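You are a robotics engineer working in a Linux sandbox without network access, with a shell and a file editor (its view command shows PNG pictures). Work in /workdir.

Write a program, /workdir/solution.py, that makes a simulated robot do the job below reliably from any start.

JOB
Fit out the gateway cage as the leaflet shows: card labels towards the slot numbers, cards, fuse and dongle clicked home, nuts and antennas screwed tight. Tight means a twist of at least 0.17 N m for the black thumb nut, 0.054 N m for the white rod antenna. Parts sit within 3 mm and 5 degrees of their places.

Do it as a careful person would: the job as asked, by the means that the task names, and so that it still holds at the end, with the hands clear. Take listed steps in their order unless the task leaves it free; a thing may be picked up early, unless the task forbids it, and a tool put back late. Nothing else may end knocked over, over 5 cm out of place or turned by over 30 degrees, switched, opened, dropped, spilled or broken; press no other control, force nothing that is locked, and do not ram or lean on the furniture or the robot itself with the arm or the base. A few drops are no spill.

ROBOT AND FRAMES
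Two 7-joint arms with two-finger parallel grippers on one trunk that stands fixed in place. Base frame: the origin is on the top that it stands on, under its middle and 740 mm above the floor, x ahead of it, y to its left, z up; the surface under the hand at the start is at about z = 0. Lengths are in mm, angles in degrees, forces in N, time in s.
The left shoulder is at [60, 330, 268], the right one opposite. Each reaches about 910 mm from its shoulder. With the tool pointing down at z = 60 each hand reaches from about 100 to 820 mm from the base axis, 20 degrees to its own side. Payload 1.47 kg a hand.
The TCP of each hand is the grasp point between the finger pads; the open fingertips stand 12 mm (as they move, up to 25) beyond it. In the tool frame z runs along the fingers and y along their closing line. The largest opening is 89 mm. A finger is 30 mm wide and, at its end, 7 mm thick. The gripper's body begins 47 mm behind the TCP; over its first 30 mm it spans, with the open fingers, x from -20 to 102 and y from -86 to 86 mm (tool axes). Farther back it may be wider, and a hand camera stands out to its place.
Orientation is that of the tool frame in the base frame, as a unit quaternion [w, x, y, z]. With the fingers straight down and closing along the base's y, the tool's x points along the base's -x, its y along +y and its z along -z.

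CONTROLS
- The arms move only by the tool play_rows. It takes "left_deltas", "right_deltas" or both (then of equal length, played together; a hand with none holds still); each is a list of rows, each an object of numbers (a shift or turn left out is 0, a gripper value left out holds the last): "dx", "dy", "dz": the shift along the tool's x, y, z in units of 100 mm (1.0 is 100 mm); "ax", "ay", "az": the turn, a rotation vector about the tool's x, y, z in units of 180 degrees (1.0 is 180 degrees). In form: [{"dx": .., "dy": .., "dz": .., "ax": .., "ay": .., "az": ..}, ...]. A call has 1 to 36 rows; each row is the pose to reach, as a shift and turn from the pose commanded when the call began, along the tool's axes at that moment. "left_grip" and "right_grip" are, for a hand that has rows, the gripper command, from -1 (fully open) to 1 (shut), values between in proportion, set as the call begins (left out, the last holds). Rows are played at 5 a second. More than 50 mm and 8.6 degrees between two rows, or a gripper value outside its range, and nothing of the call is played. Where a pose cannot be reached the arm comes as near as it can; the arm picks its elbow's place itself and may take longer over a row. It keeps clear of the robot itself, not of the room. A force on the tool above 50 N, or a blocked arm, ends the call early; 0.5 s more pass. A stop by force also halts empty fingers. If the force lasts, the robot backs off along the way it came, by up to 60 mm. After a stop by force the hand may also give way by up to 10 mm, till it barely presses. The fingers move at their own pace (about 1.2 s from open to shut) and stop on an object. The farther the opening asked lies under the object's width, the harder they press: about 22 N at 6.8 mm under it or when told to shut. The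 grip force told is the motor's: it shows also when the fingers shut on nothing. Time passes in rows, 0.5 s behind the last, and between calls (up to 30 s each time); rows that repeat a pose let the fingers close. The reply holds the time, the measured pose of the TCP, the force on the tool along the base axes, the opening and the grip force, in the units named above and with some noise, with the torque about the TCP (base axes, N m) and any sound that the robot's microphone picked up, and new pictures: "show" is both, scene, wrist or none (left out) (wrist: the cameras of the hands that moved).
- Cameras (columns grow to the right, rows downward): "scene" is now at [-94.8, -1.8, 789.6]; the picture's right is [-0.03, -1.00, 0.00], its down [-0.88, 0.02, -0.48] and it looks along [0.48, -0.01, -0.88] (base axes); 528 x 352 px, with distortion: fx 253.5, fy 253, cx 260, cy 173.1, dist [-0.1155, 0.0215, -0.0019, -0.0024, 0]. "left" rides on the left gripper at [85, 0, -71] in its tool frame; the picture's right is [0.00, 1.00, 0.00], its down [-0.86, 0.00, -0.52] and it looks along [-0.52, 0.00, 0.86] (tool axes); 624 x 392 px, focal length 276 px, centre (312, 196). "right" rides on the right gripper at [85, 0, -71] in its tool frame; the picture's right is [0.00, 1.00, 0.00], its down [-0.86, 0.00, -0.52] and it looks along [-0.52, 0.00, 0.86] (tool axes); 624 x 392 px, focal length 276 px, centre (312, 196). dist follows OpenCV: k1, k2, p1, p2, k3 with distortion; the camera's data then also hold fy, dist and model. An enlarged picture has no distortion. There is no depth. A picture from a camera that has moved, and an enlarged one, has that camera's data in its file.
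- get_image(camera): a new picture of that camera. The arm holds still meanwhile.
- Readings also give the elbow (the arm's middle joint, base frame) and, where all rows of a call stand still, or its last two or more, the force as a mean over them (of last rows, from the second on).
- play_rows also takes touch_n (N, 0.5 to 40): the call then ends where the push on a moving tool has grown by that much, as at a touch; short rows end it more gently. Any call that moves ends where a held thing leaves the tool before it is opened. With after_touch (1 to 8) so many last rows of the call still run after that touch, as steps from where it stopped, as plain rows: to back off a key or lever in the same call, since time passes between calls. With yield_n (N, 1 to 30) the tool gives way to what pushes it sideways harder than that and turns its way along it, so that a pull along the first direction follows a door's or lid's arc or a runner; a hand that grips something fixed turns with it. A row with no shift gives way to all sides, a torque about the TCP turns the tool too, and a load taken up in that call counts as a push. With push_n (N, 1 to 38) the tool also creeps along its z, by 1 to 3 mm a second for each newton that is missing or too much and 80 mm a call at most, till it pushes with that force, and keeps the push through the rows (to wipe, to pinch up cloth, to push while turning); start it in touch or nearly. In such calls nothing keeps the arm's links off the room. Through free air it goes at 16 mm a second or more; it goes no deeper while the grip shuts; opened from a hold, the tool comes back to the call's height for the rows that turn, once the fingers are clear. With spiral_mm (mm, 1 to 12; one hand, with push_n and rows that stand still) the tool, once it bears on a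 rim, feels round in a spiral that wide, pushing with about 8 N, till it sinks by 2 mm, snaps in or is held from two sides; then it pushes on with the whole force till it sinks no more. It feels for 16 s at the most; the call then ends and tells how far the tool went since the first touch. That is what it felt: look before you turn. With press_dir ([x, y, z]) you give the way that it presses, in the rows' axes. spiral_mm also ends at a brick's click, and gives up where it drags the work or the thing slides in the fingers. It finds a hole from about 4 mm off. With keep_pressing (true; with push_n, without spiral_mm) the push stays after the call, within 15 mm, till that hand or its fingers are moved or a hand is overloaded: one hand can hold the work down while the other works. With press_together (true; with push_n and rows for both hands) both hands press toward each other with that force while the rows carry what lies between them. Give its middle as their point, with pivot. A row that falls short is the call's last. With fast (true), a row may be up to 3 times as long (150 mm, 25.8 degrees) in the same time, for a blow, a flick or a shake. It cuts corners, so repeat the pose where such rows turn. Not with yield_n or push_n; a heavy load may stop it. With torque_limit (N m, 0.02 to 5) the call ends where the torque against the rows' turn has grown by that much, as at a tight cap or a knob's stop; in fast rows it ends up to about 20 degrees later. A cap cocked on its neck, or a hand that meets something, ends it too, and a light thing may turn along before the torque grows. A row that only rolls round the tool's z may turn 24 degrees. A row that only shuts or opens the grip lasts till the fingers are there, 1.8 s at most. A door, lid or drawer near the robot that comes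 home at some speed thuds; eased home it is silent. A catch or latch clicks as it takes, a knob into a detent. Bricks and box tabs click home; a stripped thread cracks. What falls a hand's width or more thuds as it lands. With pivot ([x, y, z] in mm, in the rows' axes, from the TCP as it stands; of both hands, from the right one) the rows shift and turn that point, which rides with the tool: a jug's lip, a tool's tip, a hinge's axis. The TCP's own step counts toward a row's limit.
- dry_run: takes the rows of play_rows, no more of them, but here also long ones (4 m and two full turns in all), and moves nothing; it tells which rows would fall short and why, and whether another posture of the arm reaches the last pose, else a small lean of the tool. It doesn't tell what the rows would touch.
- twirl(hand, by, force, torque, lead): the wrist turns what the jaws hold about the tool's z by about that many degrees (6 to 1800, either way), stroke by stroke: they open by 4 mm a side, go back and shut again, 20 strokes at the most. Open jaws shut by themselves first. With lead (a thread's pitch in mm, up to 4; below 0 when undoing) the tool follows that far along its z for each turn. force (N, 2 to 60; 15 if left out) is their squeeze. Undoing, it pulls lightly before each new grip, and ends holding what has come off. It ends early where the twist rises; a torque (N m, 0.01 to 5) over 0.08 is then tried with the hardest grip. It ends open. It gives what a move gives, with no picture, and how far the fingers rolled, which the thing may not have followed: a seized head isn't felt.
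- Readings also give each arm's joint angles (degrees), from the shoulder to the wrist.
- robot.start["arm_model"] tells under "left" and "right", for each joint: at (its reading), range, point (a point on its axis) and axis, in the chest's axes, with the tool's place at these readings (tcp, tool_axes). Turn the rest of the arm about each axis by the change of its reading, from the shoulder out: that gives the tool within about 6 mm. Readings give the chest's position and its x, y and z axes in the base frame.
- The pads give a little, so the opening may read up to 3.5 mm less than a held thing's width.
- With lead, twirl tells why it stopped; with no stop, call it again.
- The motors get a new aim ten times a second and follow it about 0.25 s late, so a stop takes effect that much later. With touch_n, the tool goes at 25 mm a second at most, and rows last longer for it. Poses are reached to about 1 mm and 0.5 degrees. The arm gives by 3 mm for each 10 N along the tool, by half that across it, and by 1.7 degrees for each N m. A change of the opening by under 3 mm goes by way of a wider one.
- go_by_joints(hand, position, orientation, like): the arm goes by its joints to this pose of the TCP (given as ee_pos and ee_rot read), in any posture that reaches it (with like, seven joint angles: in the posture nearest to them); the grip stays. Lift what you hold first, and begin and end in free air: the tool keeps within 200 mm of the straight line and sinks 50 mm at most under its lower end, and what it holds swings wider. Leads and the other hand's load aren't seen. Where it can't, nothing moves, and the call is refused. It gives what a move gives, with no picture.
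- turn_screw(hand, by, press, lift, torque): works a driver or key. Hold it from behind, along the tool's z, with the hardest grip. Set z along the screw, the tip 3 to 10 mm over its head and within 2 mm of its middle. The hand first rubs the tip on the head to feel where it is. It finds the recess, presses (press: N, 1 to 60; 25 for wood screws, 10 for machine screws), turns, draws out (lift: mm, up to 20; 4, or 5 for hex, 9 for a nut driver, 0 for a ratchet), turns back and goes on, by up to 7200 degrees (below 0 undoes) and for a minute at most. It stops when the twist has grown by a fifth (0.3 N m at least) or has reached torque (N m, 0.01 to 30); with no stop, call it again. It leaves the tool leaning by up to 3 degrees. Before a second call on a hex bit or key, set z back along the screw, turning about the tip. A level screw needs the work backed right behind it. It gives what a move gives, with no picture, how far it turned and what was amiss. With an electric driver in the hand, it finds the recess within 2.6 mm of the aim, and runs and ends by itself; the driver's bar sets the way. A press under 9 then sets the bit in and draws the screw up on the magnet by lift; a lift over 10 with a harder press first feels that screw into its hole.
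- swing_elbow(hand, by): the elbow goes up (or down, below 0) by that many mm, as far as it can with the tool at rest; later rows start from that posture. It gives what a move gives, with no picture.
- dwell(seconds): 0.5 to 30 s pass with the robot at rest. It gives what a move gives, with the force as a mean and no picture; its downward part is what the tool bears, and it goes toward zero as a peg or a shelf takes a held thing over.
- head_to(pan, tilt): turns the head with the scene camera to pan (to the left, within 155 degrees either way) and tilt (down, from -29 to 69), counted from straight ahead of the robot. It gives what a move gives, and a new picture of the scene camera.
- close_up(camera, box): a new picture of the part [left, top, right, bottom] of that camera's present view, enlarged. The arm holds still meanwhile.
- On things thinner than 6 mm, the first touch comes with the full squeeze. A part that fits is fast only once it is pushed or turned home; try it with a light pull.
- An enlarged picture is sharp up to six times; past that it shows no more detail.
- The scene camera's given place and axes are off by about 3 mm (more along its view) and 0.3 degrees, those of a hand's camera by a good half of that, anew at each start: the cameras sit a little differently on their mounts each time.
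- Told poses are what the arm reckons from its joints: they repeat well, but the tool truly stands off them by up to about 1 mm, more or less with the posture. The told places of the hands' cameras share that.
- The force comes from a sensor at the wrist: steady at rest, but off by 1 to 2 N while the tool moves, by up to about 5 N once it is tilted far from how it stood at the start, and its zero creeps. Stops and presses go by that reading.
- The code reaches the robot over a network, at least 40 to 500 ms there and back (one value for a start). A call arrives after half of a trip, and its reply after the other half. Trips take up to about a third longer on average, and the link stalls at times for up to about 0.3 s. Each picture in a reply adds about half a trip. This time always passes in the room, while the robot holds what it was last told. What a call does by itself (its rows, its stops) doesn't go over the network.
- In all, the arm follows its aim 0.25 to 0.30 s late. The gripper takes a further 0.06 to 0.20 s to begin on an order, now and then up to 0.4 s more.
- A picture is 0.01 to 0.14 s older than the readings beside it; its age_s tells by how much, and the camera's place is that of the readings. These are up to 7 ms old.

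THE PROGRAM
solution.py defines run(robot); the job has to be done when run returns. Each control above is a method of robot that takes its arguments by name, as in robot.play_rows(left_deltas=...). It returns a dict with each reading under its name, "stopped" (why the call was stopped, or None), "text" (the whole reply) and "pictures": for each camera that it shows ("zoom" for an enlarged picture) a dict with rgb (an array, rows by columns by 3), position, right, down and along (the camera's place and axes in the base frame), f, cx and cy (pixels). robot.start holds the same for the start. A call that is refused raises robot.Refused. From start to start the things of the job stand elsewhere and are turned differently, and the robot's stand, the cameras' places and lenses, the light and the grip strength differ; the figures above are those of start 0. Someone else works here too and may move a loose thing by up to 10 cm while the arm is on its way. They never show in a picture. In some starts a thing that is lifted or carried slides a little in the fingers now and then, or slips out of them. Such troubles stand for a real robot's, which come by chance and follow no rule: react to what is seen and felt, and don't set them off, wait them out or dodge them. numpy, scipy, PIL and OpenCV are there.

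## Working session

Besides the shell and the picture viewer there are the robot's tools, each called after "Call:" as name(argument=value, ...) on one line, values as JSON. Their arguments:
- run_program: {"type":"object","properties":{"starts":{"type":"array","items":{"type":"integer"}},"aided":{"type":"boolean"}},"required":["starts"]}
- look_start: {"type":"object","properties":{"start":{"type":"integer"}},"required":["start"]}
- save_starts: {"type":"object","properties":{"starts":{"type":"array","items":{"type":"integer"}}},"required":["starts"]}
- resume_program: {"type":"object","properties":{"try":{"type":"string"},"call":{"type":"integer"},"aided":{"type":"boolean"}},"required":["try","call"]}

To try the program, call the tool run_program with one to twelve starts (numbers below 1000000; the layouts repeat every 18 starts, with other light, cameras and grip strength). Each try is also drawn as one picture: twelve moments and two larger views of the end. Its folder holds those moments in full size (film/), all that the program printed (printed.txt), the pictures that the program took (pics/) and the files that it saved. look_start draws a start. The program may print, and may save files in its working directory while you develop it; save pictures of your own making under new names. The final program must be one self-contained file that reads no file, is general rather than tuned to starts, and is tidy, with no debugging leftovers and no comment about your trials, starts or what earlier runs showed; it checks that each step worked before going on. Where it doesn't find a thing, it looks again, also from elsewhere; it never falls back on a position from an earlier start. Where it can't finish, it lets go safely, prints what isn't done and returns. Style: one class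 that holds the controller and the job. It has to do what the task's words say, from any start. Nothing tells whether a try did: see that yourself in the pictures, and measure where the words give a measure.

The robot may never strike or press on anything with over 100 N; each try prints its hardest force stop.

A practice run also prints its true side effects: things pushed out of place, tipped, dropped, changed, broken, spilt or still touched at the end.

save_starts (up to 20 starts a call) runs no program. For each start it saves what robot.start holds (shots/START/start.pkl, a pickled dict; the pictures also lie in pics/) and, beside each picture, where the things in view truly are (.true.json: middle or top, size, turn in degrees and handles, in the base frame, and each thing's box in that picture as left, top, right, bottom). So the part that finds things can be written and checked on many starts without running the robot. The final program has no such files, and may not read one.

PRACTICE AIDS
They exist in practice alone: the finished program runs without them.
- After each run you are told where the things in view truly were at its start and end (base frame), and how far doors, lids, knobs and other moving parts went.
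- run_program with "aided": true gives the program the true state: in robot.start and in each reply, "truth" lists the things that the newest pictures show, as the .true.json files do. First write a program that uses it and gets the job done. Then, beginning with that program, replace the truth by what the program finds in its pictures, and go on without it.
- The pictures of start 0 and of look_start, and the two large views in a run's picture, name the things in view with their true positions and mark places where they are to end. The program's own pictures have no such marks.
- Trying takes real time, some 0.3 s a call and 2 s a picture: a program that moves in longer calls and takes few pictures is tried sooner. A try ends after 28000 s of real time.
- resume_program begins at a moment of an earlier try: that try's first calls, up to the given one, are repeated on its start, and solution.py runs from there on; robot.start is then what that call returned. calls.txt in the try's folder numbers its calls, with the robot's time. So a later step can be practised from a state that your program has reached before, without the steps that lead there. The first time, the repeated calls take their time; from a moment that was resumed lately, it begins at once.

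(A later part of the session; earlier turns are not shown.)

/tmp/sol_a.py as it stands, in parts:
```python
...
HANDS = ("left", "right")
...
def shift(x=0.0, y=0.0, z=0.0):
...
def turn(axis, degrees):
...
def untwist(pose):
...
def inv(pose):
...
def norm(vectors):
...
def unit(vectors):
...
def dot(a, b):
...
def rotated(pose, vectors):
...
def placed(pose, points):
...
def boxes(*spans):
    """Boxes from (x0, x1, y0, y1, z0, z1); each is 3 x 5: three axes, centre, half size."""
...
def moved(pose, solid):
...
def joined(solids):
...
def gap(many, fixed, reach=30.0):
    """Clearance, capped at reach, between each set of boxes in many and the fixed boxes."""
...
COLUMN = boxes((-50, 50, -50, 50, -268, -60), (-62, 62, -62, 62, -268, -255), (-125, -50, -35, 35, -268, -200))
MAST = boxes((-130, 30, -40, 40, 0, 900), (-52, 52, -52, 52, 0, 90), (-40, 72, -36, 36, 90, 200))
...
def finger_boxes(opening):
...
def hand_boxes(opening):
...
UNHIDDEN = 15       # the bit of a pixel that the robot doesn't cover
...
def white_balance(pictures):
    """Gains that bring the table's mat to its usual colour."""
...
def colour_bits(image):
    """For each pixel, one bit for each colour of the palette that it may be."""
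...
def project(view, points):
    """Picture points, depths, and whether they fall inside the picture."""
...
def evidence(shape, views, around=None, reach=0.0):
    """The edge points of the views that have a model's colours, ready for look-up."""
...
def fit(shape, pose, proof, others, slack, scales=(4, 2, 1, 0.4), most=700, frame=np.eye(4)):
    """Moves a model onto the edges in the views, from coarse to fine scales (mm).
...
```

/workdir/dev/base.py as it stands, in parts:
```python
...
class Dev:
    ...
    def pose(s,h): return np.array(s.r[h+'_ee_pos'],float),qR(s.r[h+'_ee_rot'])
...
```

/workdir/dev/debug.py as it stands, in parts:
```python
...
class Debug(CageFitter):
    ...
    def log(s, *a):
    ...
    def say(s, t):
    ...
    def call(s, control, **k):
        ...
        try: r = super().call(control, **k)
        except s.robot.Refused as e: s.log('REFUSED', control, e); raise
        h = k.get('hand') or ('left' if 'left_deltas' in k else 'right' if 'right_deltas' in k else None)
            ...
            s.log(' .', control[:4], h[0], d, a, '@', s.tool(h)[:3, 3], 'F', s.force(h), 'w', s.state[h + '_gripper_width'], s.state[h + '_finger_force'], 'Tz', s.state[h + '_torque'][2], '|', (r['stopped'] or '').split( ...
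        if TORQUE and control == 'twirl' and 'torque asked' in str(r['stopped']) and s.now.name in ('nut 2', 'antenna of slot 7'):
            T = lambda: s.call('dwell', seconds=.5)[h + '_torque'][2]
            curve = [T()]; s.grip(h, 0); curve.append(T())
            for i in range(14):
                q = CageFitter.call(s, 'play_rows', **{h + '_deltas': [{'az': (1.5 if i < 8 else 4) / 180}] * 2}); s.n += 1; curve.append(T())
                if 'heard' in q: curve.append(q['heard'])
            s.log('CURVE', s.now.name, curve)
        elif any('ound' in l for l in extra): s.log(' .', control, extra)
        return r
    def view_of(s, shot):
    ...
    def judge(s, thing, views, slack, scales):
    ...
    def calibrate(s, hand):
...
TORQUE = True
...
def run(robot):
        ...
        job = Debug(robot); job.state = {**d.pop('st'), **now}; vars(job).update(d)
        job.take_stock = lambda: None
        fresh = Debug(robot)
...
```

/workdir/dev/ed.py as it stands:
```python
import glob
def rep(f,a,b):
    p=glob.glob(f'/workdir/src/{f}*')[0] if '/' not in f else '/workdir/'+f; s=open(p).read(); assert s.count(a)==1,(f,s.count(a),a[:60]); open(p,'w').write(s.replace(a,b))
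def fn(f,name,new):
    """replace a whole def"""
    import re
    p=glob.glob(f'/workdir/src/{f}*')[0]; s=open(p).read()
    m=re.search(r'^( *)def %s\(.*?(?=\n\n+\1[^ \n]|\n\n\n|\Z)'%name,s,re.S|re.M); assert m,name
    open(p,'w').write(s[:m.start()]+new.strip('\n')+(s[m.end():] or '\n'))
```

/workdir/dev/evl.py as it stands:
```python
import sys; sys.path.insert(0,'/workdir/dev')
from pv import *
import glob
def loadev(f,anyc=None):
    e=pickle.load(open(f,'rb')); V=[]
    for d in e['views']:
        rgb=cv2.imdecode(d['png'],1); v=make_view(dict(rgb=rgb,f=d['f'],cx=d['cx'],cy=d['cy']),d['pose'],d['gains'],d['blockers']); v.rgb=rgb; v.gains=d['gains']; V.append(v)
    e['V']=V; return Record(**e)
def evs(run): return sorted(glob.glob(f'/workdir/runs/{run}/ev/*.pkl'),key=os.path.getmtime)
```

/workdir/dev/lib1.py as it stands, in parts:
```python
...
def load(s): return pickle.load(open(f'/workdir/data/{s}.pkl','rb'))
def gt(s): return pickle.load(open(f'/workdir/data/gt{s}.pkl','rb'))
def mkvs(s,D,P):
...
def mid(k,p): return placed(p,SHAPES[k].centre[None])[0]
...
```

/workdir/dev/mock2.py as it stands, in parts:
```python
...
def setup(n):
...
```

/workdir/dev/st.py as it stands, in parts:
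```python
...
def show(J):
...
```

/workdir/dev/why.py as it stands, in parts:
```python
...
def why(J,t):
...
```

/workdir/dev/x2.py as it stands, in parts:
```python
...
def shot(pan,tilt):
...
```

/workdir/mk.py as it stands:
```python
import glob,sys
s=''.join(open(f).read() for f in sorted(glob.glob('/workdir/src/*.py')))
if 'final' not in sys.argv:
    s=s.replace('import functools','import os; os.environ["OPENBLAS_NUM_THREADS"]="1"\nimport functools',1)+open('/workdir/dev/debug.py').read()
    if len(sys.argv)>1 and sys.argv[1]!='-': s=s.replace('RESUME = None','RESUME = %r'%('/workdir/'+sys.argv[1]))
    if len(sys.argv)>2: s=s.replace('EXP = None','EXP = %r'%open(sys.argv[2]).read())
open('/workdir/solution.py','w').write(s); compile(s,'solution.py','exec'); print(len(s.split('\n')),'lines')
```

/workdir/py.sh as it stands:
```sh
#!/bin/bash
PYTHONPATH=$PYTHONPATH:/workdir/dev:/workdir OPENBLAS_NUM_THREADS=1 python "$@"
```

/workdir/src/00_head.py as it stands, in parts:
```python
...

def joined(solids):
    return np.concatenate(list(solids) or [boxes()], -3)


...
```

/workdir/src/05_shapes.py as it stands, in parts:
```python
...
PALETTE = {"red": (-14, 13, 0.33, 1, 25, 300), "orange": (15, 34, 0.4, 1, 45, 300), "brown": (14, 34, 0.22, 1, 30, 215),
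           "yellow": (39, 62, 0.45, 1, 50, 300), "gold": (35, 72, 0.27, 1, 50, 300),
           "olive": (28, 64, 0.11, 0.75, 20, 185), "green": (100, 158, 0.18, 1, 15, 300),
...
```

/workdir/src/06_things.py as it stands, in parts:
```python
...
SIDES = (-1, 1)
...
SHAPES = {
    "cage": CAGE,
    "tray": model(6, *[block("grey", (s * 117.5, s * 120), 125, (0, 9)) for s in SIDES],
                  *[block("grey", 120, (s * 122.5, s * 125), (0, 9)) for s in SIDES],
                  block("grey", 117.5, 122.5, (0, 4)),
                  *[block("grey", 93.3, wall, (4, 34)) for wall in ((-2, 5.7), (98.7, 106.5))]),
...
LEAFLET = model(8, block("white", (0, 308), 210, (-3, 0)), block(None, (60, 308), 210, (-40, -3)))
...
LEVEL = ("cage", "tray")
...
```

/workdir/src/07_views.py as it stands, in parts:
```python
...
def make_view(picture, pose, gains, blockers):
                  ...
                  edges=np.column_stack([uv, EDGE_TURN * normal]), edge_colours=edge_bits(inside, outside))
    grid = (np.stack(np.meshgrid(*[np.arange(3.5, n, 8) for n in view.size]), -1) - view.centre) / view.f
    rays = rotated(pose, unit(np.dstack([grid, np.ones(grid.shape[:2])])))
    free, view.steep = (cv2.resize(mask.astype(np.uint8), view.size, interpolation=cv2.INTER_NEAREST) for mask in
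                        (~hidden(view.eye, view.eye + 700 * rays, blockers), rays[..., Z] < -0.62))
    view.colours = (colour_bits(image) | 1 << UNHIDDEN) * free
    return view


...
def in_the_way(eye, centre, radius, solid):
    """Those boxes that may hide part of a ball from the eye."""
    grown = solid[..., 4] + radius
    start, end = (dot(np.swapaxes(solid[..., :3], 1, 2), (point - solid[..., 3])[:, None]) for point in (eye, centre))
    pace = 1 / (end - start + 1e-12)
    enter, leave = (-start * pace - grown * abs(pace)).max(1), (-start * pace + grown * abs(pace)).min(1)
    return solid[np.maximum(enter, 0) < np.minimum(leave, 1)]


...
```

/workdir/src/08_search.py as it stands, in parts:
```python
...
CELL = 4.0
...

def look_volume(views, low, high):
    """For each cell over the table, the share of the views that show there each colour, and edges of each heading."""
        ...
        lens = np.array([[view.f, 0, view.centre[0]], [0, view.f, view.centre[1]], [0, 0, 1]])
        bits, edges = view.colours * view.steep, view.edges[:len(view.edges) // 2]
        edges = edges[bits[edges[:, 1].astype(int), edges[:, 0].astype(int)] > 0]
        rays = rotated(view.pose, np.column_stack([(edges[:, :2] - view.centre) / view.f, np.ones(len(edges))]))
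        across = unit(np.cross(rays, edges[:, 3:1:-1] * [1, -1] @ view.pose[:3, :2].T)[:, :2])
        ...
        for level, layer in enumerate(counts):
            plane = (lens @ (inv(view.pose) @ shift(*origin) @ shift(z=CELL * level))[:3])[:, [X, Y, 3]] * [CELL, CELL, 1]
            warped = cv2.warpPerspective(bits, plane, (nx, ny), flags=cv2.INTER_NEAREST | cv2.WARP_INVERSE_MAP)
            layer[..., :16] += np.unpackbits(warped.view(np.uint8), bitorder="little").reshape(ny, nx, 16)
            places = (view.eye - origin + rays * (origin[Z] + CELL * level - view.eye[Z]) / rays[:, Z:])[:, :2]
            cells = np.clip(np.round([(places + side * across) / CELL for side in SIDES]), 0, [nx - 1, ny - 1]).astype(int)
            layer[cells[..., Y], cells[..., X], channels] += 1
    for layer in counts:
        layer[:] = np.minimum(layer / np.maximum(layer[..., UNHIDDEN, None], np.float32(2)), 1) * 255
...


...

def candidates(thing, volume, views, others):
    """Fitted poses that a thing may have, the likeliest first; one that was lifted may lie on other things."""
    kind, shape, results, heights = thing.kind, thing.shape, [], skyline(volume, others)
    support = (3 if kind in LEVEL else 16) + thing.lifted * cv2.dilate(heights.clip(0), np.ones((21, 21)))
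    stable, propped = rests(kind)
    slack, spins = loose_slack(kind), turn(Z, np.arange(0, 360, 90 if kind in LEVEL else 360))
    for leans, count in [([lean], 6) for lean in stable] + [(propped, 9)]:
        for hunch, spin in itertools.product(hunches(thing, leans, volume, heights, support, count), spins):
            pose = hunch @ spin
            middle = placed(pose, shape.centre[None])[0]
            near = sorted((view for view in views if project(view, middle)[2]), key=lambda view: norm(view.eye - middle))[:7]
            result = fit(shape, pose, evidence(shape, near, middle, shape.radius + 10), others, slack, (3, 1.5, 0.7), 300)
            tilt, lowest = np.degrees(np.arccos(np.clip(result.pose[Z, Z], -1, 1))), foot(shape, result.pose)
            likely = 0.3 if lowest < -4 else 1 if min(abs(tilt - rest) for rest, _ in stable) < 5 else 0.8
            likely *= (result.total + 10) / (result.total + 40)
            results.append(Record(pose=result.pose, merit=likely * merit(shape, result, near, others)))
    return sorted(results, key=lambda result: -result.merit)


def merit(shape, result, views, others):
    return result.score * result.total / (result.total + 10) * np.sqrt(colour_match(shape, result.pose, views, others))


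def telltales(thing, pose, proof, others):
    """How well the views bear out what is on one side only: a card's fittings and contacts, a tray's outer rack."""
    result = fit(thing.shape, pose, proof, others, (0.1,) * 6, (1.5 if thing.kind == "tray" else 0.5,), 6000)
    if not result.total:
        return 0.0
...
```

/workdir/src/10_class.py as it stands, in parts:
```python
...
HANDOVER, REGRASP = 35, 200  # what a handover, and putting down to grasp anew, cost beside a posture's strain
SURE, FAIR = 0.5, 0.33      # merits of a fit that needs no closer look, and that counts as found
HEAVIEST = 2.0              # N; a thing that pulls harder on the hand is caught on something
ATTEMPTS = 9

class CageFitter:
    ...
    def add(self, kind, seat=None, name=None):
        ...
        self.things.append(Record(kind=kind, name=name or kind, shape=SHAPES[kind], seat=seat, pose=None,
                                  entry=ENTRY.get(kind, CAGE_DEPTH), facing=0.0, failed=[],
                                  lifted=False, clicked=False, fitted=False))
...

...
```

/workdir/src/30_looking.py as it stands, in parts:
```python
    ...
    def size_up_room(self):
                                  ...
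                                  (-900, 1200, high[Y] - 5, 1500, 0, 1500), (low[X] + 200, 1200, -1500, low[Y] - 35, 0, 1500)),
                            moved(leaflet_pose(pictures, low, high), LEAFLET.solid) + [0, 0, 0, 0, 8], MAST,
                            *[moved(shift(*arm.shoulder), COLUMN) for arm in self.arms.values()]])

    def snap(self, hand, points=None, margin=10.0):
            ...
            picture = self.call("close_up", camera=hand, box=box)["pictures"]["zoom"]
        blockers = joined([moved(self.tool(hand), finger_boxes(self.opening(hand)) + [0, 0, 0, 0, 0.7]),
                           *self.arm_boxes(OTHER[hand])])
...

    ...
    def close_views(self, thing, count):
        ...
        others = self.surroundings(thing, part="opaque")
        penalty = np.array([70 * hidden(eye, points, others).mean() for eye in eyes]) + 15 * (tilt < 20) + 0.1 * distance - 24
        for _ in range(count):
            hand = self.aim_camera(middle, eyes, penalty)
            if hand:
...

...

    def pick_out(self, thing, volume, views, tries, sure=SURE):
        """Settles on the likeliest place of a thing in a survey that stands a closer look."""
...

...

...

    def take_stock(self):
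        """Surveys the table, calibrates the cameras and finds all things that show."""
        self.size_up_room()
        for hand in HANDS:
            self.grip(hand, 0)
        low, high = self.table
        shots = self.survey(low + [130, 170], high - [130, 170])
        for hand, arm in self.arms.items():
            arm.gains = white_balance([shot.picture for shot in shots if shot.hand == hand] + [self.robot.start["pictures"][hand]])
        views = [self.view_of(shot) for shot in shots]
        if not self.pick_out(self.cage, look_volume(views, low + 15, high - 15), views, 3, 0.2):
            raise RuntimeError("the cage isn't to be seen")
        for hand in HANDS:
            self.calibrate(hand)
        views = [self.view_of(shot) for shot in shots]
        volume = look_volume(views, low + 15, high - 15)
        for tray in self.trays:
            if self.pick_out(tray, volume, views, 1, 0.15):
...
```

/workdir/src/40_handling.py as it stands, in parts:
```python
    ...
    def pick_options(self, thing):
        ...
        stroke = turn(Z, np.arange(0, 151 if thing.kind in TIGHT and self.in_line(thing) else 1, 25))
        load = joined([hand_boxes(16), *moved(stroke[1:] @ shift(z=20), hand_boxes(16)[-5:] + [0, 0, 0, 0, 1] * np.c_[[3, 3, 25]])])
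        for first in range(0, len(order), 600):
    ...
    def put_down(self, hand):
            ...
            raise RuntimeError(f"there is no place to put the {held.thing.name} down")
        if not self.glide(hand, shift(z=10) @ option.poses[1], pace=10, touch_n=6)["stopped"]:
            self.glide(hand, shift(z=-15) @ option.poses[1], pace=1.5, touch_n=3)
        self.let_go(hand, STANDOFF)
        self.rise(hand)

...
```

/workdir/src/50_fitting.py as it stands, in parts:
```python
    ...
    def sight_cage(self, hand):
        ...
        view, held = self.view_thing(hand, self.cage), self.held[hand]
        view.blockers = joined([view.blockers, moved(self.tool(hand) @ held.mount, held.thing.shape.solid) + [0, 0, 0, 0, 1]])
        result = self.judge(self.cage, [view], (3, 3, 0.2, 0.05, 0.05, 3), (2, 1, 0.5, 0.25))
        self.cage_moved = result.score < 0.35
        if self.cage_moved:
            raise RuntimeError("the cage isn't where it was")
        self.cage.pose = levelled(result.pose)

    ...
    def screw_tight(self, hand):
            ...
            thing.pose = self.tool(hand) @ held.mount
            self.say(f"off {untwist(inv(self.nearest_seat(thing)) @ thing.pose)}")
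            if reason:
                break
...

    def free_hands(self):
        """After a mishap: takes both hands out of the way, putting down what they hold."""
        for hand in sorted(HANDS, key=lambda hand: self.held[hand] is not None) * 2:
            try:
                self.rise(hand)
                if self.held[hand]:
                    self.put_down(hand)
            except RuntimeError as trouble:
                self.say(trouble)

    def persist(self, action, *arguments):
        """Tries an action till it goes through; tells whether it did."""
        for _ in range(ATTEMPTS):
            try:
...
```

View /workdir/v/c.png

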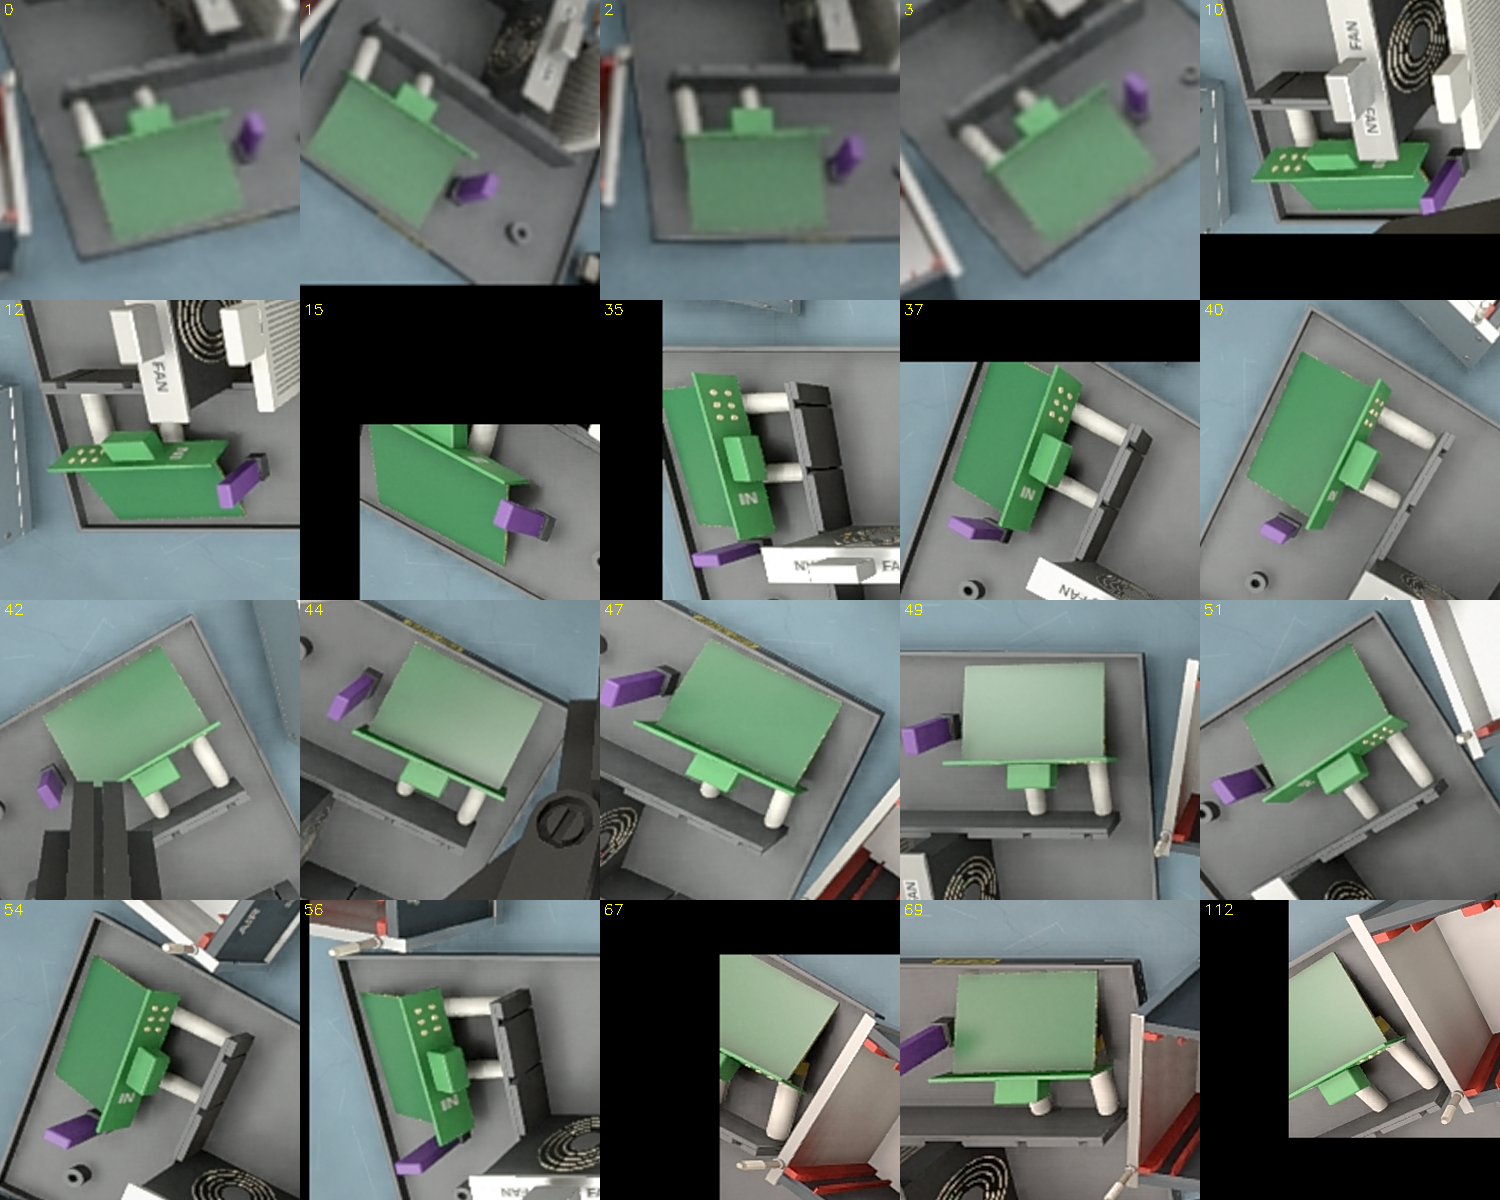

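View /workdir/v/b.png

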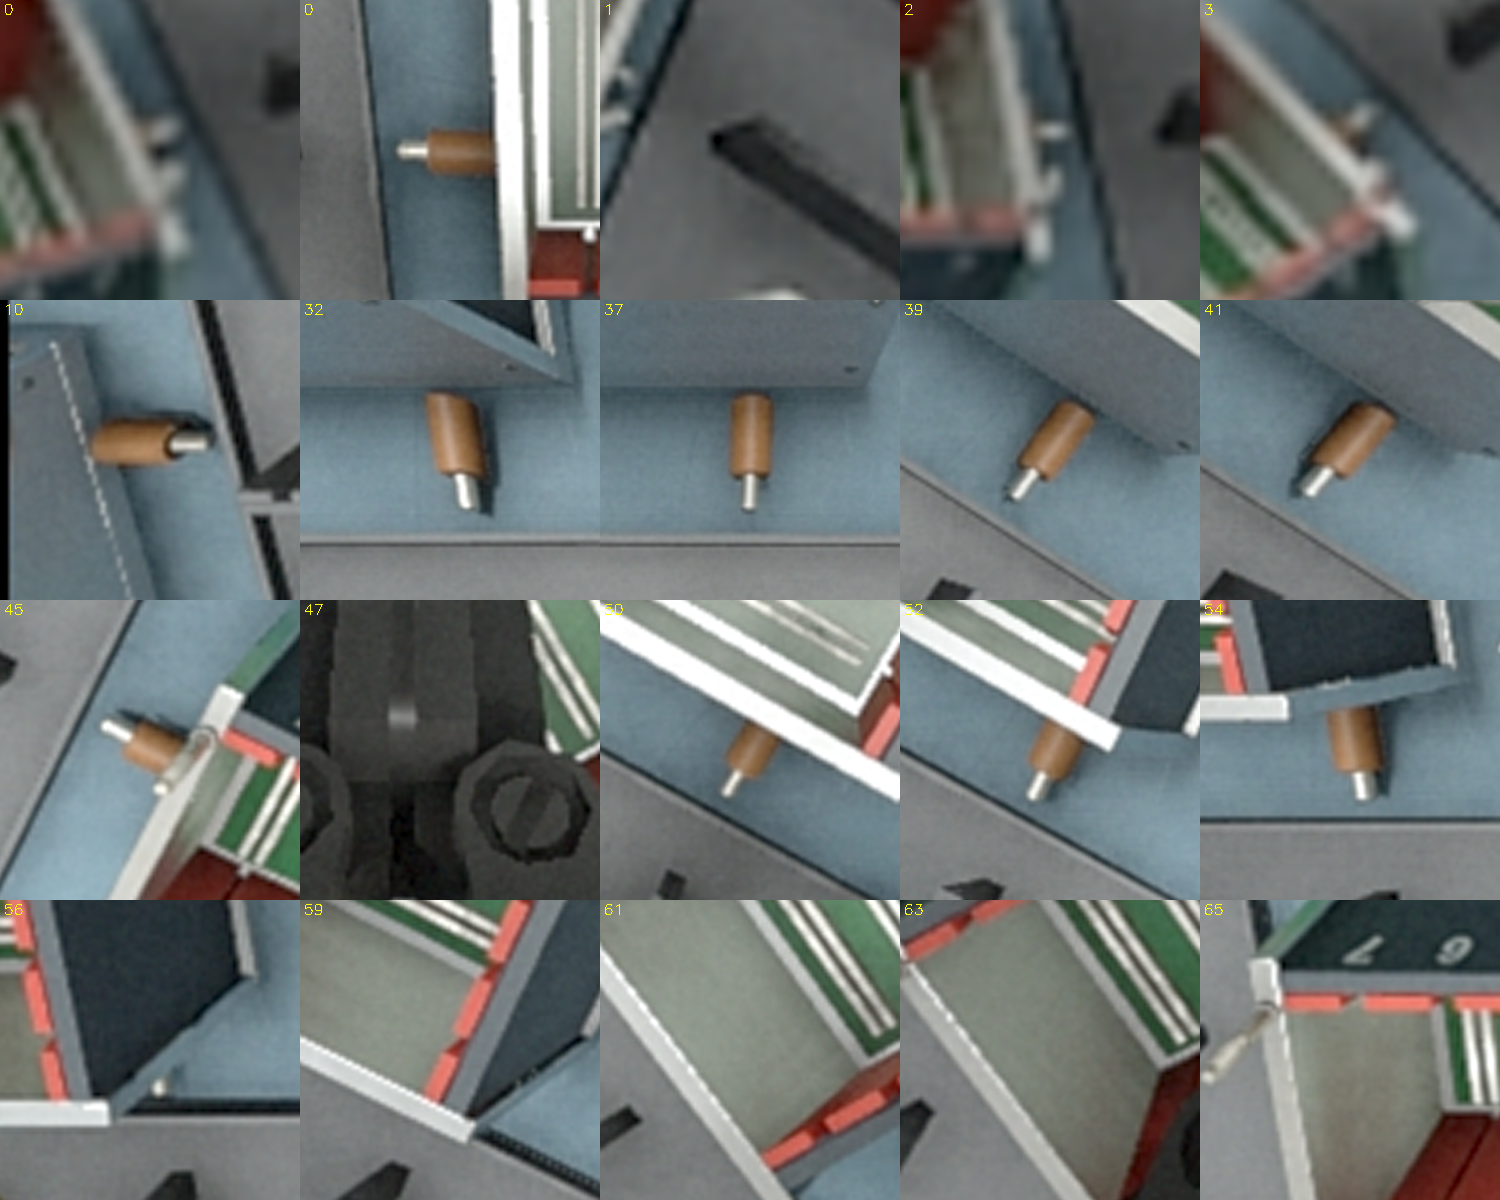

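```bash
cd /workdir
./py.sh - <<'E'
from ed import *
fn('00','hidden','''
def free_share(eye, points, solid):
    """The share of the way from the eye to each of the points that lies before the first box."""
    axes = np.swapaxes(solid[..., :3], 1, 2)
    start = dot(axes, (eye - solid[..., 3])[:, None]).T.astype(np.float32)
    half = solid[..., 4].T.astype(np.float32)
    rays = (points - eye).astype(np.float32)
    enter, leave = 0.0, 1.0
    for axis in (X, Y, Z):
        pace = 1 / (rays @ axes[:, axis].T.astype(np.float32) + np.float32(1e-12))
        middle, spread = -start[axis] * pace, half[axis] * abs(pace)
        enter, leave = np.maximum(enter, middle - spread), np.minimum(leave, middle + spread)
    return np.where(enter < leave, enter, 1).min(-1, initial=1)


def hidden(eye, points, solid):
    return free_share(eye, points, solid) < 1
''')
rep('07','''    grid = (np.stack(np.meshgrid(*[np.arange(3.5, n, 8) for n in view.size]), -1) - view.centre) / view.f
    rays = rotated(pose, unit(np.dstack([grid, np.ones(grid.shape[:2])])))
    free, view.steep = (cv2.resize(mask.astype(np.uint8), view.size, interpolation=cv2.INTER_NEAREST) for mask in
                        (~hidden(view.eye, view.eye + 700 * rays, blockers), rays[..., Z] < -0.62))
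    view.colours = (colour_bits(image) | 1 << UNHIDDEN) * free
    return view
''','''    free = ~hidden(view.eye, view.eye + 700 * rays_of(view, 8), blockers)
    view.colours = (colour_bits(image) | 1 << UNHIDDEN) * full_size(view, free.astype(np.uint8))
    return view


def rays_of(view, step):
    """Lines of sight through a grid of pixels."""
    grid = (np.stack(np.meshgrid(*[np.arange(step / 2 - 0.5, n, step) for n in view.size]), -1) - view.centre) / view.f
    return rotated(view.pose, unit(np.dstack([grid, np.ones(grid.shape[:2])])))


def full_size(view, grid):
    return cv2.resize(grid, view.size, interpolation=cv2.INTER_NEAREST)


def lowest_seen(view, solid):
    """For each pixel, the height down to which it looks steeply and past the boxes."""
    rays = 1000 * rays_of(view, 4)
    heights = view.eye[Z] + rays[..., Z] * free_share(view.eye, view.eye + rays, solid)
    return full_size(view, np.where(rays[..., Z] < -620, heights, np.inf).astype(np.float32))
''')
rep('08','def look_volume(views, low, high):','def look_volume(views, low, high, solid):')
rep('08','''        bits, edges = view.colours * view.steep, view.edges[:len(view.edges) // 2]
        edges = edges[bits[edges[:, 1].astype(int), edges[:, 0].astype(int)] > 0]
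''','''        lowest, edges = np.where(view.colours, lowest_seen(view, solid) - 6, np.inf), view.edges[:len(view.edges) // 2]
        edge_lowest = lowest[edges[:, 1].astype(int), edges[:, 0].astype(int)]
''')
rep('08','''            plane = (lens @''','''            height = origin[Z] + CELL * level
            bits, shown = view.colours * (lowest < height), edge_lowest < height
            plane = (lens @''')
rep('08','''            places = (view.eye - origin + rays * (origin[Z] + CELL * level - view.eye[Z]) / rays[:, Z:])[:, :2]
            cells = np.clip(np.round([(places + side * across) / CELL for side in SIDES]), 0, [nx - 1, ny - 1]).astype(int)
            layer[cells[..., Y], cells[..., X], channels] += 1
''','''            places = (view.eye - origin + rays[shown] * (height - view.eye[Z]) / rays[shown, Z:])[:, :2]
            cells = np.round([(places + side * across[shown]) / CELL for side in SIDES])
            cells = np.clip(cells, 0, [nx - 1, ny - 1]).astype(int)
            layer[cells[..., Y], cells[..., X], channels[..., shown]] += 1
''')
fn('08','merit','''
def merit(shape, result, views, others):
    """How well a fit is borne out by edges and colours, without being sunk into other things."""
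    specks = moved(shift(*placed(result.pose, shape.faces.point[::3]).T), boxes((0,) * 6))
    buried = np.mean(gap(specks, others, 1) < 0)
    return (result.score * result.total / (result.total + 10) * np.clip(1.4 - 2.5 * buried, 0, 1)
            * np.sqrt(colour_match(shape, result.pose, views, others)))
''')
rep('05','"gold": (35, 72,','"gold": (26, 72,')
E
cat > dev/t11.py <<'E'
from lib1 import *
RM=pickle.load(open('/workdir/data/room.pkl','rb'))
ORDER=['cage','tray','tray','red card','yellow card','orange card','green card','green card','fan','blue card','black card','lock bar','filter','dongle','fuse','antenna','antenna','nut','nut']
for s in map(int,sys.argv[1:]):
    D=load(s);t0=time.time();V=mkvs(s,D,D['survey']);lo,hi,L=RM[s]
    G=gt(s);out=[];tv=0
    others=opq=joined([boxes((-900,1200,-1500,1500,-50,0)),moved(L,LEAFLET.solid)+[0,0,0,0,10],MAST]+[moved(shift(60,y,268),COLUMN) for y in (330,-330)])
    for i,k in enumerate(ORDER):
        if i in (0,1,13): t1=time.time(); vol=look_volume(V,lo+15,hi-15,opq); tv+=time.time()-t1
        R=candidates(Record(kind=k,shape=SHAPES[k],lifted=False,pose=None),vol,V,others); mine=[g for g in G if g[0]==k]
        if not R: out.append(k+' NONE'); continue
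        good=lambda r:any(norm(mid(k,r.pose)-mid(k,g[1]))<5 and (g[2]<.4 or r.pose[:3,2]@g[1][:3,2]>.97) for g in mine)
        T=max([r.merit for r in R if good(r)],default=0); F=max([r.merit for r in R if not good(r)],default=0)
        e=''
        if mine and not good(R[0]):
            g=min(mine,key=lambda g:norm(mid(k,R[0].pose)-mid(k,g[1]))); e='!%s z%.1f'%((mid(k,R[0].pose)-mid(k,g[1])).astype(int),R[0].pose[2,2])
        if mine and (e or T<.4 or F>T-.1): out.append('%s %d/%d%s'%(k[:3],100*T,100*F,e))
        others=joined([others,moved(R[0].pose,SHAPES[k].solid)]); opq=joined([opq,moved(R[0].pose,SHAPES[k].opaque)])
    print(s,' '.join(out),'t%.0f/%.0f'%(time.time()-t0,tv),flush=True)
E
cd dev; (python t11.py 0 1 2 3 4 5 6 7 8 > /tmp/o1 & python t11.py 9 10 11 12 13 14 15 16 17 > /tmp/o2; wait); cat /tmp/o1 /tmp/o2
```

```text
0 yel 39/22 blu 36/11 bla 38/20 t60/10
1 red 38/24 blu 38/23 bla 31/10 fus 46/39 t57/12
2 bla 33/8 t45/9
3 red 36/20 bla 26/10 loc 66/58 ant 33/36![  0 -50   1] z1.0 ant 33/10 t50/9
4 blu 37/20 bla 29/22 loc 54/46 ant 38/16 t60/11
5 bla 25/12 loc 63/54 ant 35/39![  2 -49   0] z1.0 ant 34/20 t47/9
6 yel 0/51![ 0  0 -6] z1.0 loc 0/53![-1  2  2] z1.0 t52/11
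7 ora 34/6 blu 37/27 bla 30/9 t63/11
8 red 43/34 bla 29/21 fus 51/41 ant 0/9![-259 -131    5] z-0.3 ant 0/9![-66 391   7] z-0.0 t67/13
9 bla 34/12 t56/11
10 red 30/22 yel 34/28 bla 33/25 ant 42/42 ant 0/42![  0 -50   0] z1.0 t58/11
11 bla 31/6 loc 43/39 t43/8
12 gre 36/10 loc 58/54 ant 47/47![ -1 -51   0] z1.0 t52/10
13 bla 32/13 t57/11
14 red 36/20 bla 30/18 loc 70/66 ant 39/14 ant 36/14 nut 0/26![ 56 204   3] z-0.4 t45/9
15  t55/10
16 cag 31/4 gre 35/8 blu 11/13![ -86 -349    5] z0.1 bla 0/17![178 529  32] z1.0 loc 58/59![ 0 -5  0] z1.0 fil 39/27 ant 0/32![ -4 -48   4] z1.0 ant 0/27![-3  1  4] z1.0 nut 40/41![ 4  1 -2] z1.0 t58/10
17 yel 0/19![ -91 -442    2] z0.2 ora 12/3 gre 7/39![ 0  0 -6] z1.0 blu 0/36![ 0 -5  2] z0.2 loc 37/40![ 0 -3  5] z1.0 nut 38/30 t65/12
```

```bash
cd /workdir && ./py.sh - <<'E'
from ed import *
fn('08','candidates','''
def candidates(thing, volume, views, others):
    """Fitted poses that a thing may have, the likeliest first; one that was lifted may lie on other things."""
    kind, shape, results, heights = thing.kind, thing.shape, [], skyline(volume, others)
    support = (3 if kind in LEVEL else 16) + thing.lifted * cv2.dilate(heights.clip(0), np.ones((21, 21)))
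    stable, propped = rests(kind)
    poses = [hunch @ spin for leans, count in [([lean], 6) for lean in stable] + [(propped, 9)]
             for hunch in hunches(thing, leans, volume, heights, support, count)
             for spin in turn(Z, np.arange(0, 360, 90 if kind in LEVEL else 360))]
    for pose in poses + [thing.pose] * (thing.pose is not None):
        middle = placed(pose, shape.centre[None])[0]
        near = sorted((view for view in views if project(view, middle)[2]),
                      key=lambda view: norm(view.eye - middle) + 150 * hidden(view.eye, middle, others))[:7]
        proof = evidence(shape, near, middle, shape.radius + 10)
        result = fit(shape, pose, proof, others, loose_slack(kind), (3, 1.5, 0.7), 300)
        tilt = np.degrees(np.arccos(np.clip(result.pose[Z, Z], -1, 1)))
        likely = 0.3 if foot(shape, result.pose) < -4 else 1 if min(abs(tilt - rest) for rest, _ in stable) < 5 else 0.8
        likely *= (result.total + 10) / (result.total + 40)
        results.append(Record(pose=result.pose, merit=likely * merit(shape, result, near, others)))
    return sorted(results, key=lambda result: -result.merit)
''')
fn('30','inspect','''
    def inspect(self, thing):
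        """Looks closely where a thing is thought to be; corrects its pose and gives the views, if it is there."""
        views = self.close_views(thing, 2)
        result = self.judge(thing, views, loose_slack(thing.kind), (5, 2.5, 1.2, 0.6, 0.3))
        if result.merit < (FAIR_IF_SMALL if thing.kind in SMALL else FAIR) or foot(thing.shape, result.pose) < -5:
            return None
        thing.pose = result.pose
        return views
''')
fn('30','pick_out','''
    def pick_out(self, thing, volume, views):
        """Settles on the likeliest place of a thing in a survey, after a closer look where that is in doubt."""
        others, refuted = self.surroundings(thing), []
        twins = [placed(self.seat_of(twin) if twin.fitted else twin.pose, twin.shape.centre[None])[0] for twin in self.things
                 if twin.kind == thing.kind and twin is not thing and (twin.fitted or twin.pose is not None)]

        def apart_from(places):
            return all(norm(middle_of(thing) - place) > 8 for place in places)

        for candidate in candidates(thing, volume, views, others):
            thing.pose, thing.facing = candidate.pose, 0.0
            if candidate.merit > 0.15 and len(refuted) < 4 and apart_from(refuted + twins):
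                refuted.append(middle_of(thing))
                if thing.kind in LEVEL:
                    thing.pose = levelled(self.judge(thing, views, loose_slack(thing.kind), (2, 1)).pose)
                if thing.kind in LEVEL or candidate.merit > SURE or self.inspect(thing) and apart_from(twins):
                    return True
        thing.pose = None
        return False

    def volume_of(self, views, low, high):
        return look_volume(views, *np.clip([low, high], *self.table + [[15], [-15]]), self.surroundings(part="opaque"))

    def find_cage(self, views):
        known = self.cage.pose
        if not self.pick_out(self.cage, self.volume_of(views, *self.table), views):
            self.cage.pose = known
            raise RuntimeError("the cage isn't to be seen")
        self.cage_moved = False

    def find_all(self, shots):
        """Finds anew, in a survey of the whole table, all things that show."""
        views = [self.view_of(shot) for shot in shots]
        loose = self.trays + sorted((thing for thing in self.steps if not thing.fitted),
                                    key=lambda thing: PLAINEST_FIRST.index(thing.kind))
        known = [thing.pose for thing in loose]
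        for thing in loose:
            thing.pose = None
        self.find_cage(views)
        for _, group in itertools.groupby(zip(loose, known), lambda pair: pair[0].kind in SMALL):
            volume = self.volume_of(views, *self.table)
            for thing, pose in group:
                thing.pose = pose
                self.pick_out(thing, volume, views)
''')
fn('30','take_stock','''
    def take_stock(self):
        """Surveys the table, calibrates the cameras and finds all things that show."""
        self.size_up_room()
        for hand in HANDS:
            self.grip(hand, 0)
        shots = self.survey(*self.table + [[130, 170], [-130, -170]])
        for hand, arm in self.arms.items():
            arm.gains = white_balance([shot.picture for shot in shots if shot.hand == hand] + [self.robot.start["pictures"][hand]])
        self.find_cage([self.view_of(shot) for shot in shots])
        for hand in HANDS:
            self.calibrate(hand)
        self.find_all(shots)

    def search_table(self):
        self.find_all(self.survey(*self.table + [[110], [-110]] + self.random.uniform(-30, 30, (2, 2))))
''')
fn('30','locate','''
    def search_around(self, thing):
        """Searches the part of the table where a thing last was; tells whether it is there."""
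        centre, thing.pose = middle_of(thing)[:2], None
        shots = self.survey(*np.clip([centre - 110, centre + 110], *self.table + [[110], [-110]]))
        views = [self.view_of(shot) for shot in shots]
        return self.pick_out(thing, self.volume_of(views, centre - 240, centre + 240), views)

    def locate(self, thing):
        """Close views of a thing: where it was, else around there, else anywhere on the table."""
        for last in (False, True):
            for twin in self.steps:
                if thing.pose is None and twin.kind == thing.kind:
                    thing.pose, twin.pose = twin.pose, None
            views = thing.pose is not None and (self.inspect(thing) or self.search_around(thing) and self.inspect(thing))
            if views:
                return views
            if not last:
                self.search_table()
        raise RuntimeError(f"the {thing.name} isn't to be seen")
''')
rep('30','''+ 15 * (tilt < 20) + 0.1 * distance - 24
''','''+ 15 * (tilt < 20) + 0.1 * distance - 24
        penalty += self.random.uniform(0, 12, len(eyes))
''')
rep('10','''SURE, FAIR = 0.5, 0.33      # merits of a fit that needs no closer look, and that counts as found
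''','''SURE = 0.5                  # the merit of a fit that needs no closer look
FAIR, FAIR_IF_SMALL = 0.33, 0.44  # merits that count as found in a close look
''')
rep('30','''LEAFLET.solid) + [0, 0, 0, 0, 8], MAST,
                            *[moved(shift(*arm.shoulder), COLUMN) for arm in self.arms.values()]])''','''LEAFLET.solid), 8),
                            grown(joined([MAST] + [moved(shift(*arm.shoulder), COLUMN) for arm in self.arms.values()]), 3)])''')
rep('30','moved(leaflet_pose(','grown(moved(leaflet_pose(')
rep('30','finger_boxes(self.opening(hand)) + [0, 0, 0, 0, 0.7])','grown(finger_boxes(self.opening(hand)), 0.7))')
rep('50','moved(self.tool(hand) @ held.mount, held.thing.shape.solid) + [0, 0, 0, 0, 1]]','moved(self.tool(hand) @ held.mount, grown(held.thing.shape.solid, 1))]')
rep('40','hand_boxes(16)[-5:] + [0, 0, 0, 0, 1] * np.c_[[3, 3, 25]])','grown(hand_boxes(16)[-5:], [3, 3, 25]))')
rep('00','''def joined(''','''def grown(solid, margin):
    return solid + np.reshape(margin, (-1, 1)) * [0, 0, 0, 0, 1]


def joined(''')
rep('07','''    grown = solid[..., 4] + radius
''','''    half = solid[..., 4] + radius
''')
rep('07','(-start * pace - grown * abs(pace)).max(1), (-start * pace + grown * abs(pace)).min(1)','(-start * pace - half * abs(pace)).max(1), (-start * pace + half * abs(pace)).min(1)')
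rep('50','''            self.say(f"off {untwist(inv(self.nearest_seat(thing)) @ thing.pose)}")
''','')
rep('50','''        if self.cage_moved:
            self.locate(self.cage)
''','''        thing.tries += 1
        if self.cage_moved or thing.tries % 4 == 0:
            self.search_table()
''')
rep('10','facing=0.0, failed=[],','facing=0.0, tries=0, failed=[],')
rep('10','ATTEMPTS = 9','ATTEMPTS = 11')
rep('40','''        if not self.glide(hand, shift(z=10) @ option.poses[1], pace=10, touch_n=6)["stopped"]:
            self.glide(hand, shift(z=-15) @ option.poses[1], pace=1.5, touch_n=3)
        self.let_go(hand, STANDOFF)
''','''        self.set_down(hand)

    def set_down(self, hand):
        """Lowers the held thing till it touches, and lets go of it."""
        on_table = shift(z=-lowest_point(moved(self.tool(hand), self.load_boxes(hand)))) @ self.tool(hand)
        if not self.glide(hand, shift(z=10) @ on_table, pace=6, touch_n=5)["stopped"]:
            self.glide(hand, shift(z=-15) @ on_table, pace=1.5, touch_n=3)
        self.let_go(hand, STANDOFF)
''')
fn('50','free_hands','''
    def free_hands(self):
        """After a mishap: lifts both hands and puts down what they hold, at the worst right where it is."""
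        for unload in (self.put_down, self.put_down, self.set_down):
            for hand in sorted(HANDS, key=lambda hand: self.held[hand] is not None):
                try:
                    if unload != self.set_down:
                        self.rise(hand)
                    if self.held[hand]:
                        unload(hand)
                except (RuntimeError, self.robot.Refused) as trouble:
                    self.say(trouble)
''')
s=open('dev/debug.py').read()
a=s.index("        if TORQUE and"); b=s.index("        elif any('ound'")
s=s[:a]+'''        if TORQUE and control == 'twirl' and 'torque asked' in str(r['stopped']) and s.now.name in ('nut 2', 'antenna of slot 7'):
            def T(d, **k):
                q = CageFitter.call(s, 'play_rows', show='wrist', **{h + '_deltas': [{'az': d / 180}] * 3}, **k); s.n += 1
                near = [t for t in q['truth'] if s.now.kind in t['name'] and norm(np.array(t['centre'][:2]) - s.tool(h)[:2, 3]) < 10]
                return '%.0f:%s:%.2f%s' % (np.degrees(np.arctan2(s.tool(h)[1, 0], s.tool(h)[0, 0])), near[0]['yaw'] if near else '?', q[h + '_torque'][2], q.get('heard', ''))
            curve = [T(0), T(0, **{h + '_grip': 1})] + [T(2) for i in range(12)]
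            s.log('CURVE', s.now.name, *curve)
'''+s[b:]
s=s.replace("s.log('REFUSED', control, e); raise","s.log('REFUSED', control, np.round(k.get('like', 0)), str(e)[:40]); raise")
open('dev/debug.py','w').write(s)
E
python mk.py; grep -n "\[0, 0, 0, 0, " src/*; cat > /tmp/a.py <<'E'
from why import *
J=setup(14); t=J.steps[4]
for x in J.steps[:4]: x.pose=None
why(J,t); show(J)
E
./py.sh /tmp/a.py; ./py.sh dev/around.py 011_start14 477 -105 17 0 400 100
```

```text
2000 lines
src/00_head.py:101:    return solid + np.reshape(margin, (-1, 1)) * [0, 0, 0, 0, 1]
black card of slot 4 [ 477. -105.   17.] z [-0.3 -0.9 -0. ] y [-0.1  0.   1. ] slant ok 20 free 0 (array([], dtype=float64), array([], dtype=int64))
cage (array([305., -45.,  52.]), np.float64(1.0), -78) 
tray (array([356., 225.,  17.]), np.float64(1.0), -90) 
tray (array([ 356., -345.,   17.]), np.float64(1.0), -90) 
fan None 
filter None 
green card of slot 2 None 
red card of slot 1 None 
black card of slot 4 (array([ 477., -105.,   17.]), np.float64(-0.02), 87) 
yellow card of slot 3 (array([397., 311.,  48.]), np.float64(1.0), -90) 
orange card of slot 7 (array([397., 232.,  49.]), np.float64(1.0), -90) 
blue card of slot 6 (array([396., 153.,  47.]), np.float64(1.0), -90) 
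green card of slot 5 (array([397., 272.,  49.]), np.float64(1.0), -90) 
lock bar (array([253., 233.,  16.]), np.float64(1.0), 90) 
nut 1 (array([206., 313.,   9.]), np.float64(1.0), -212) 
nut 2 None 
fuse (array([ 146., -254.,   18.]), np.float64(1.0), 10) 
dongle (array([ 287., -371.,   26.]), np.float64(1.0), -89) 
antenna of slot 3 (array([ 287., -266.,   36.]), np.float64(1.0), -90) 
antenna of slot 7 (array([ 286., -316.,   36.]), np.float64(1.0), 0) 
```

View /workdir/v/b.png

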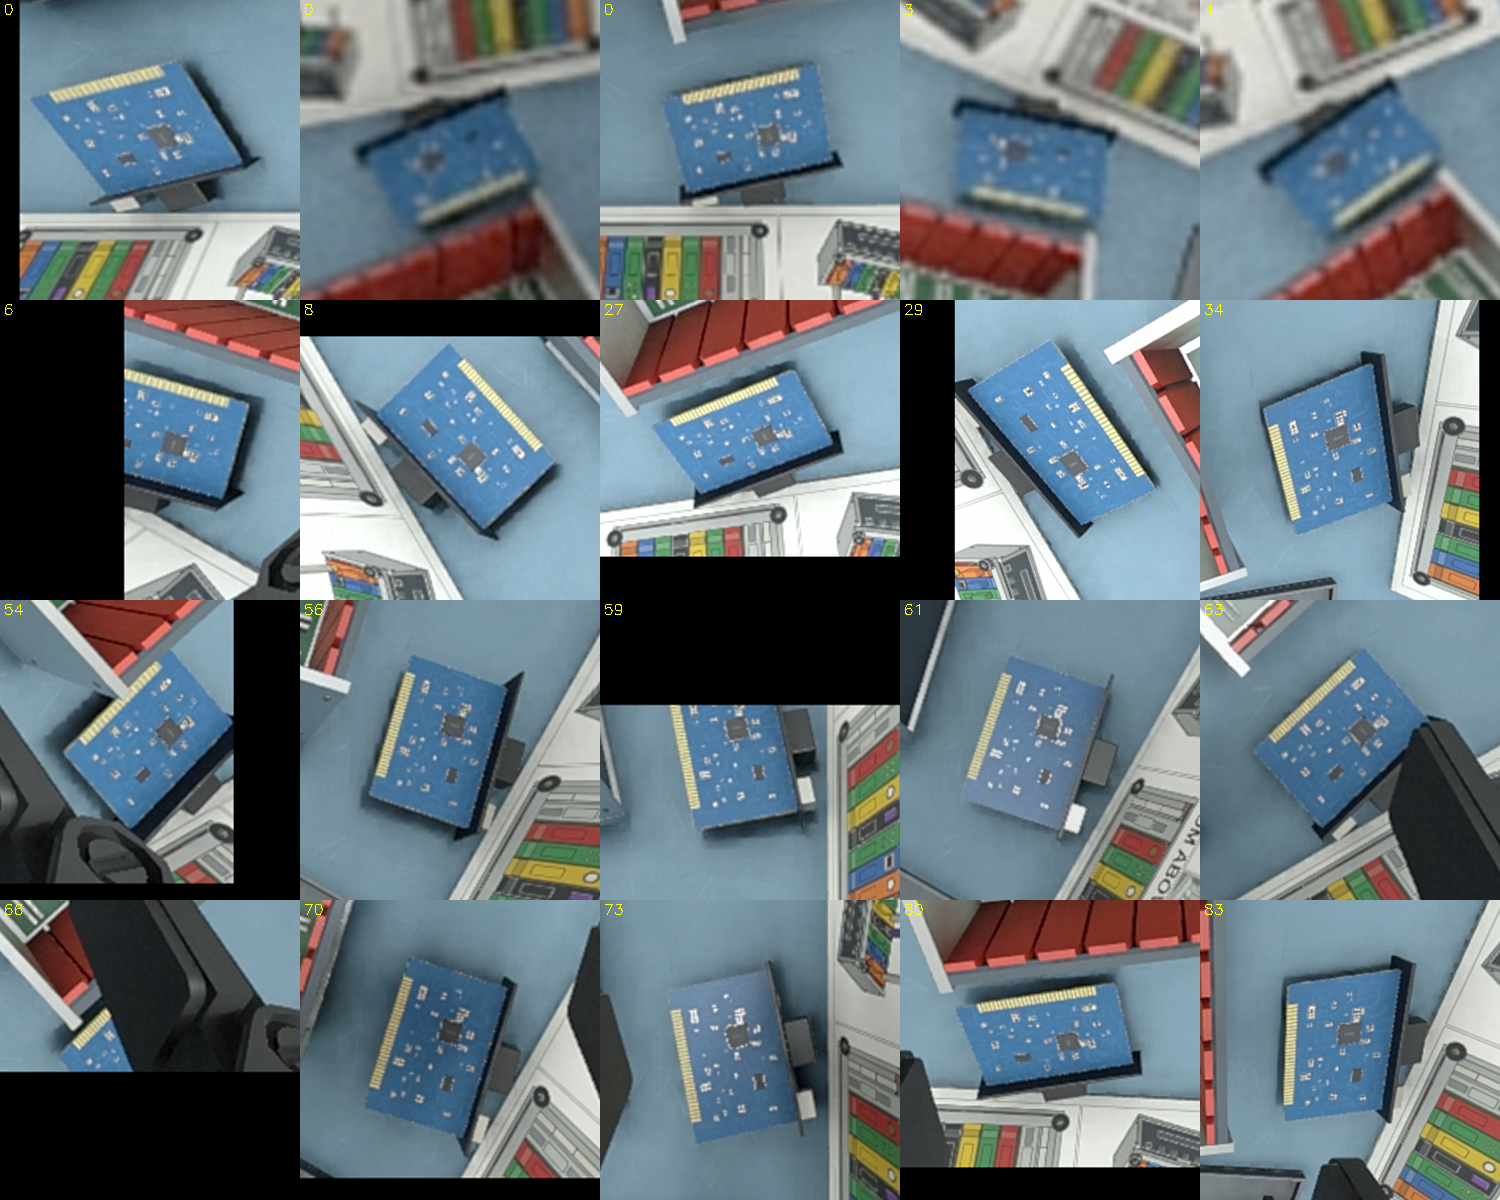

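```bash
cd /workdir; df -h /workdir | tail -1; (nohup sh -c 'for i in $(seq 240); do free -m | awk "/Mem/{print \$3}"; sleep 15; done' > /tmp/mem.txt 2>&1 &) ; sleep 1
```

```text
/dev/vda        252G  7.5G   74G  10% /
```

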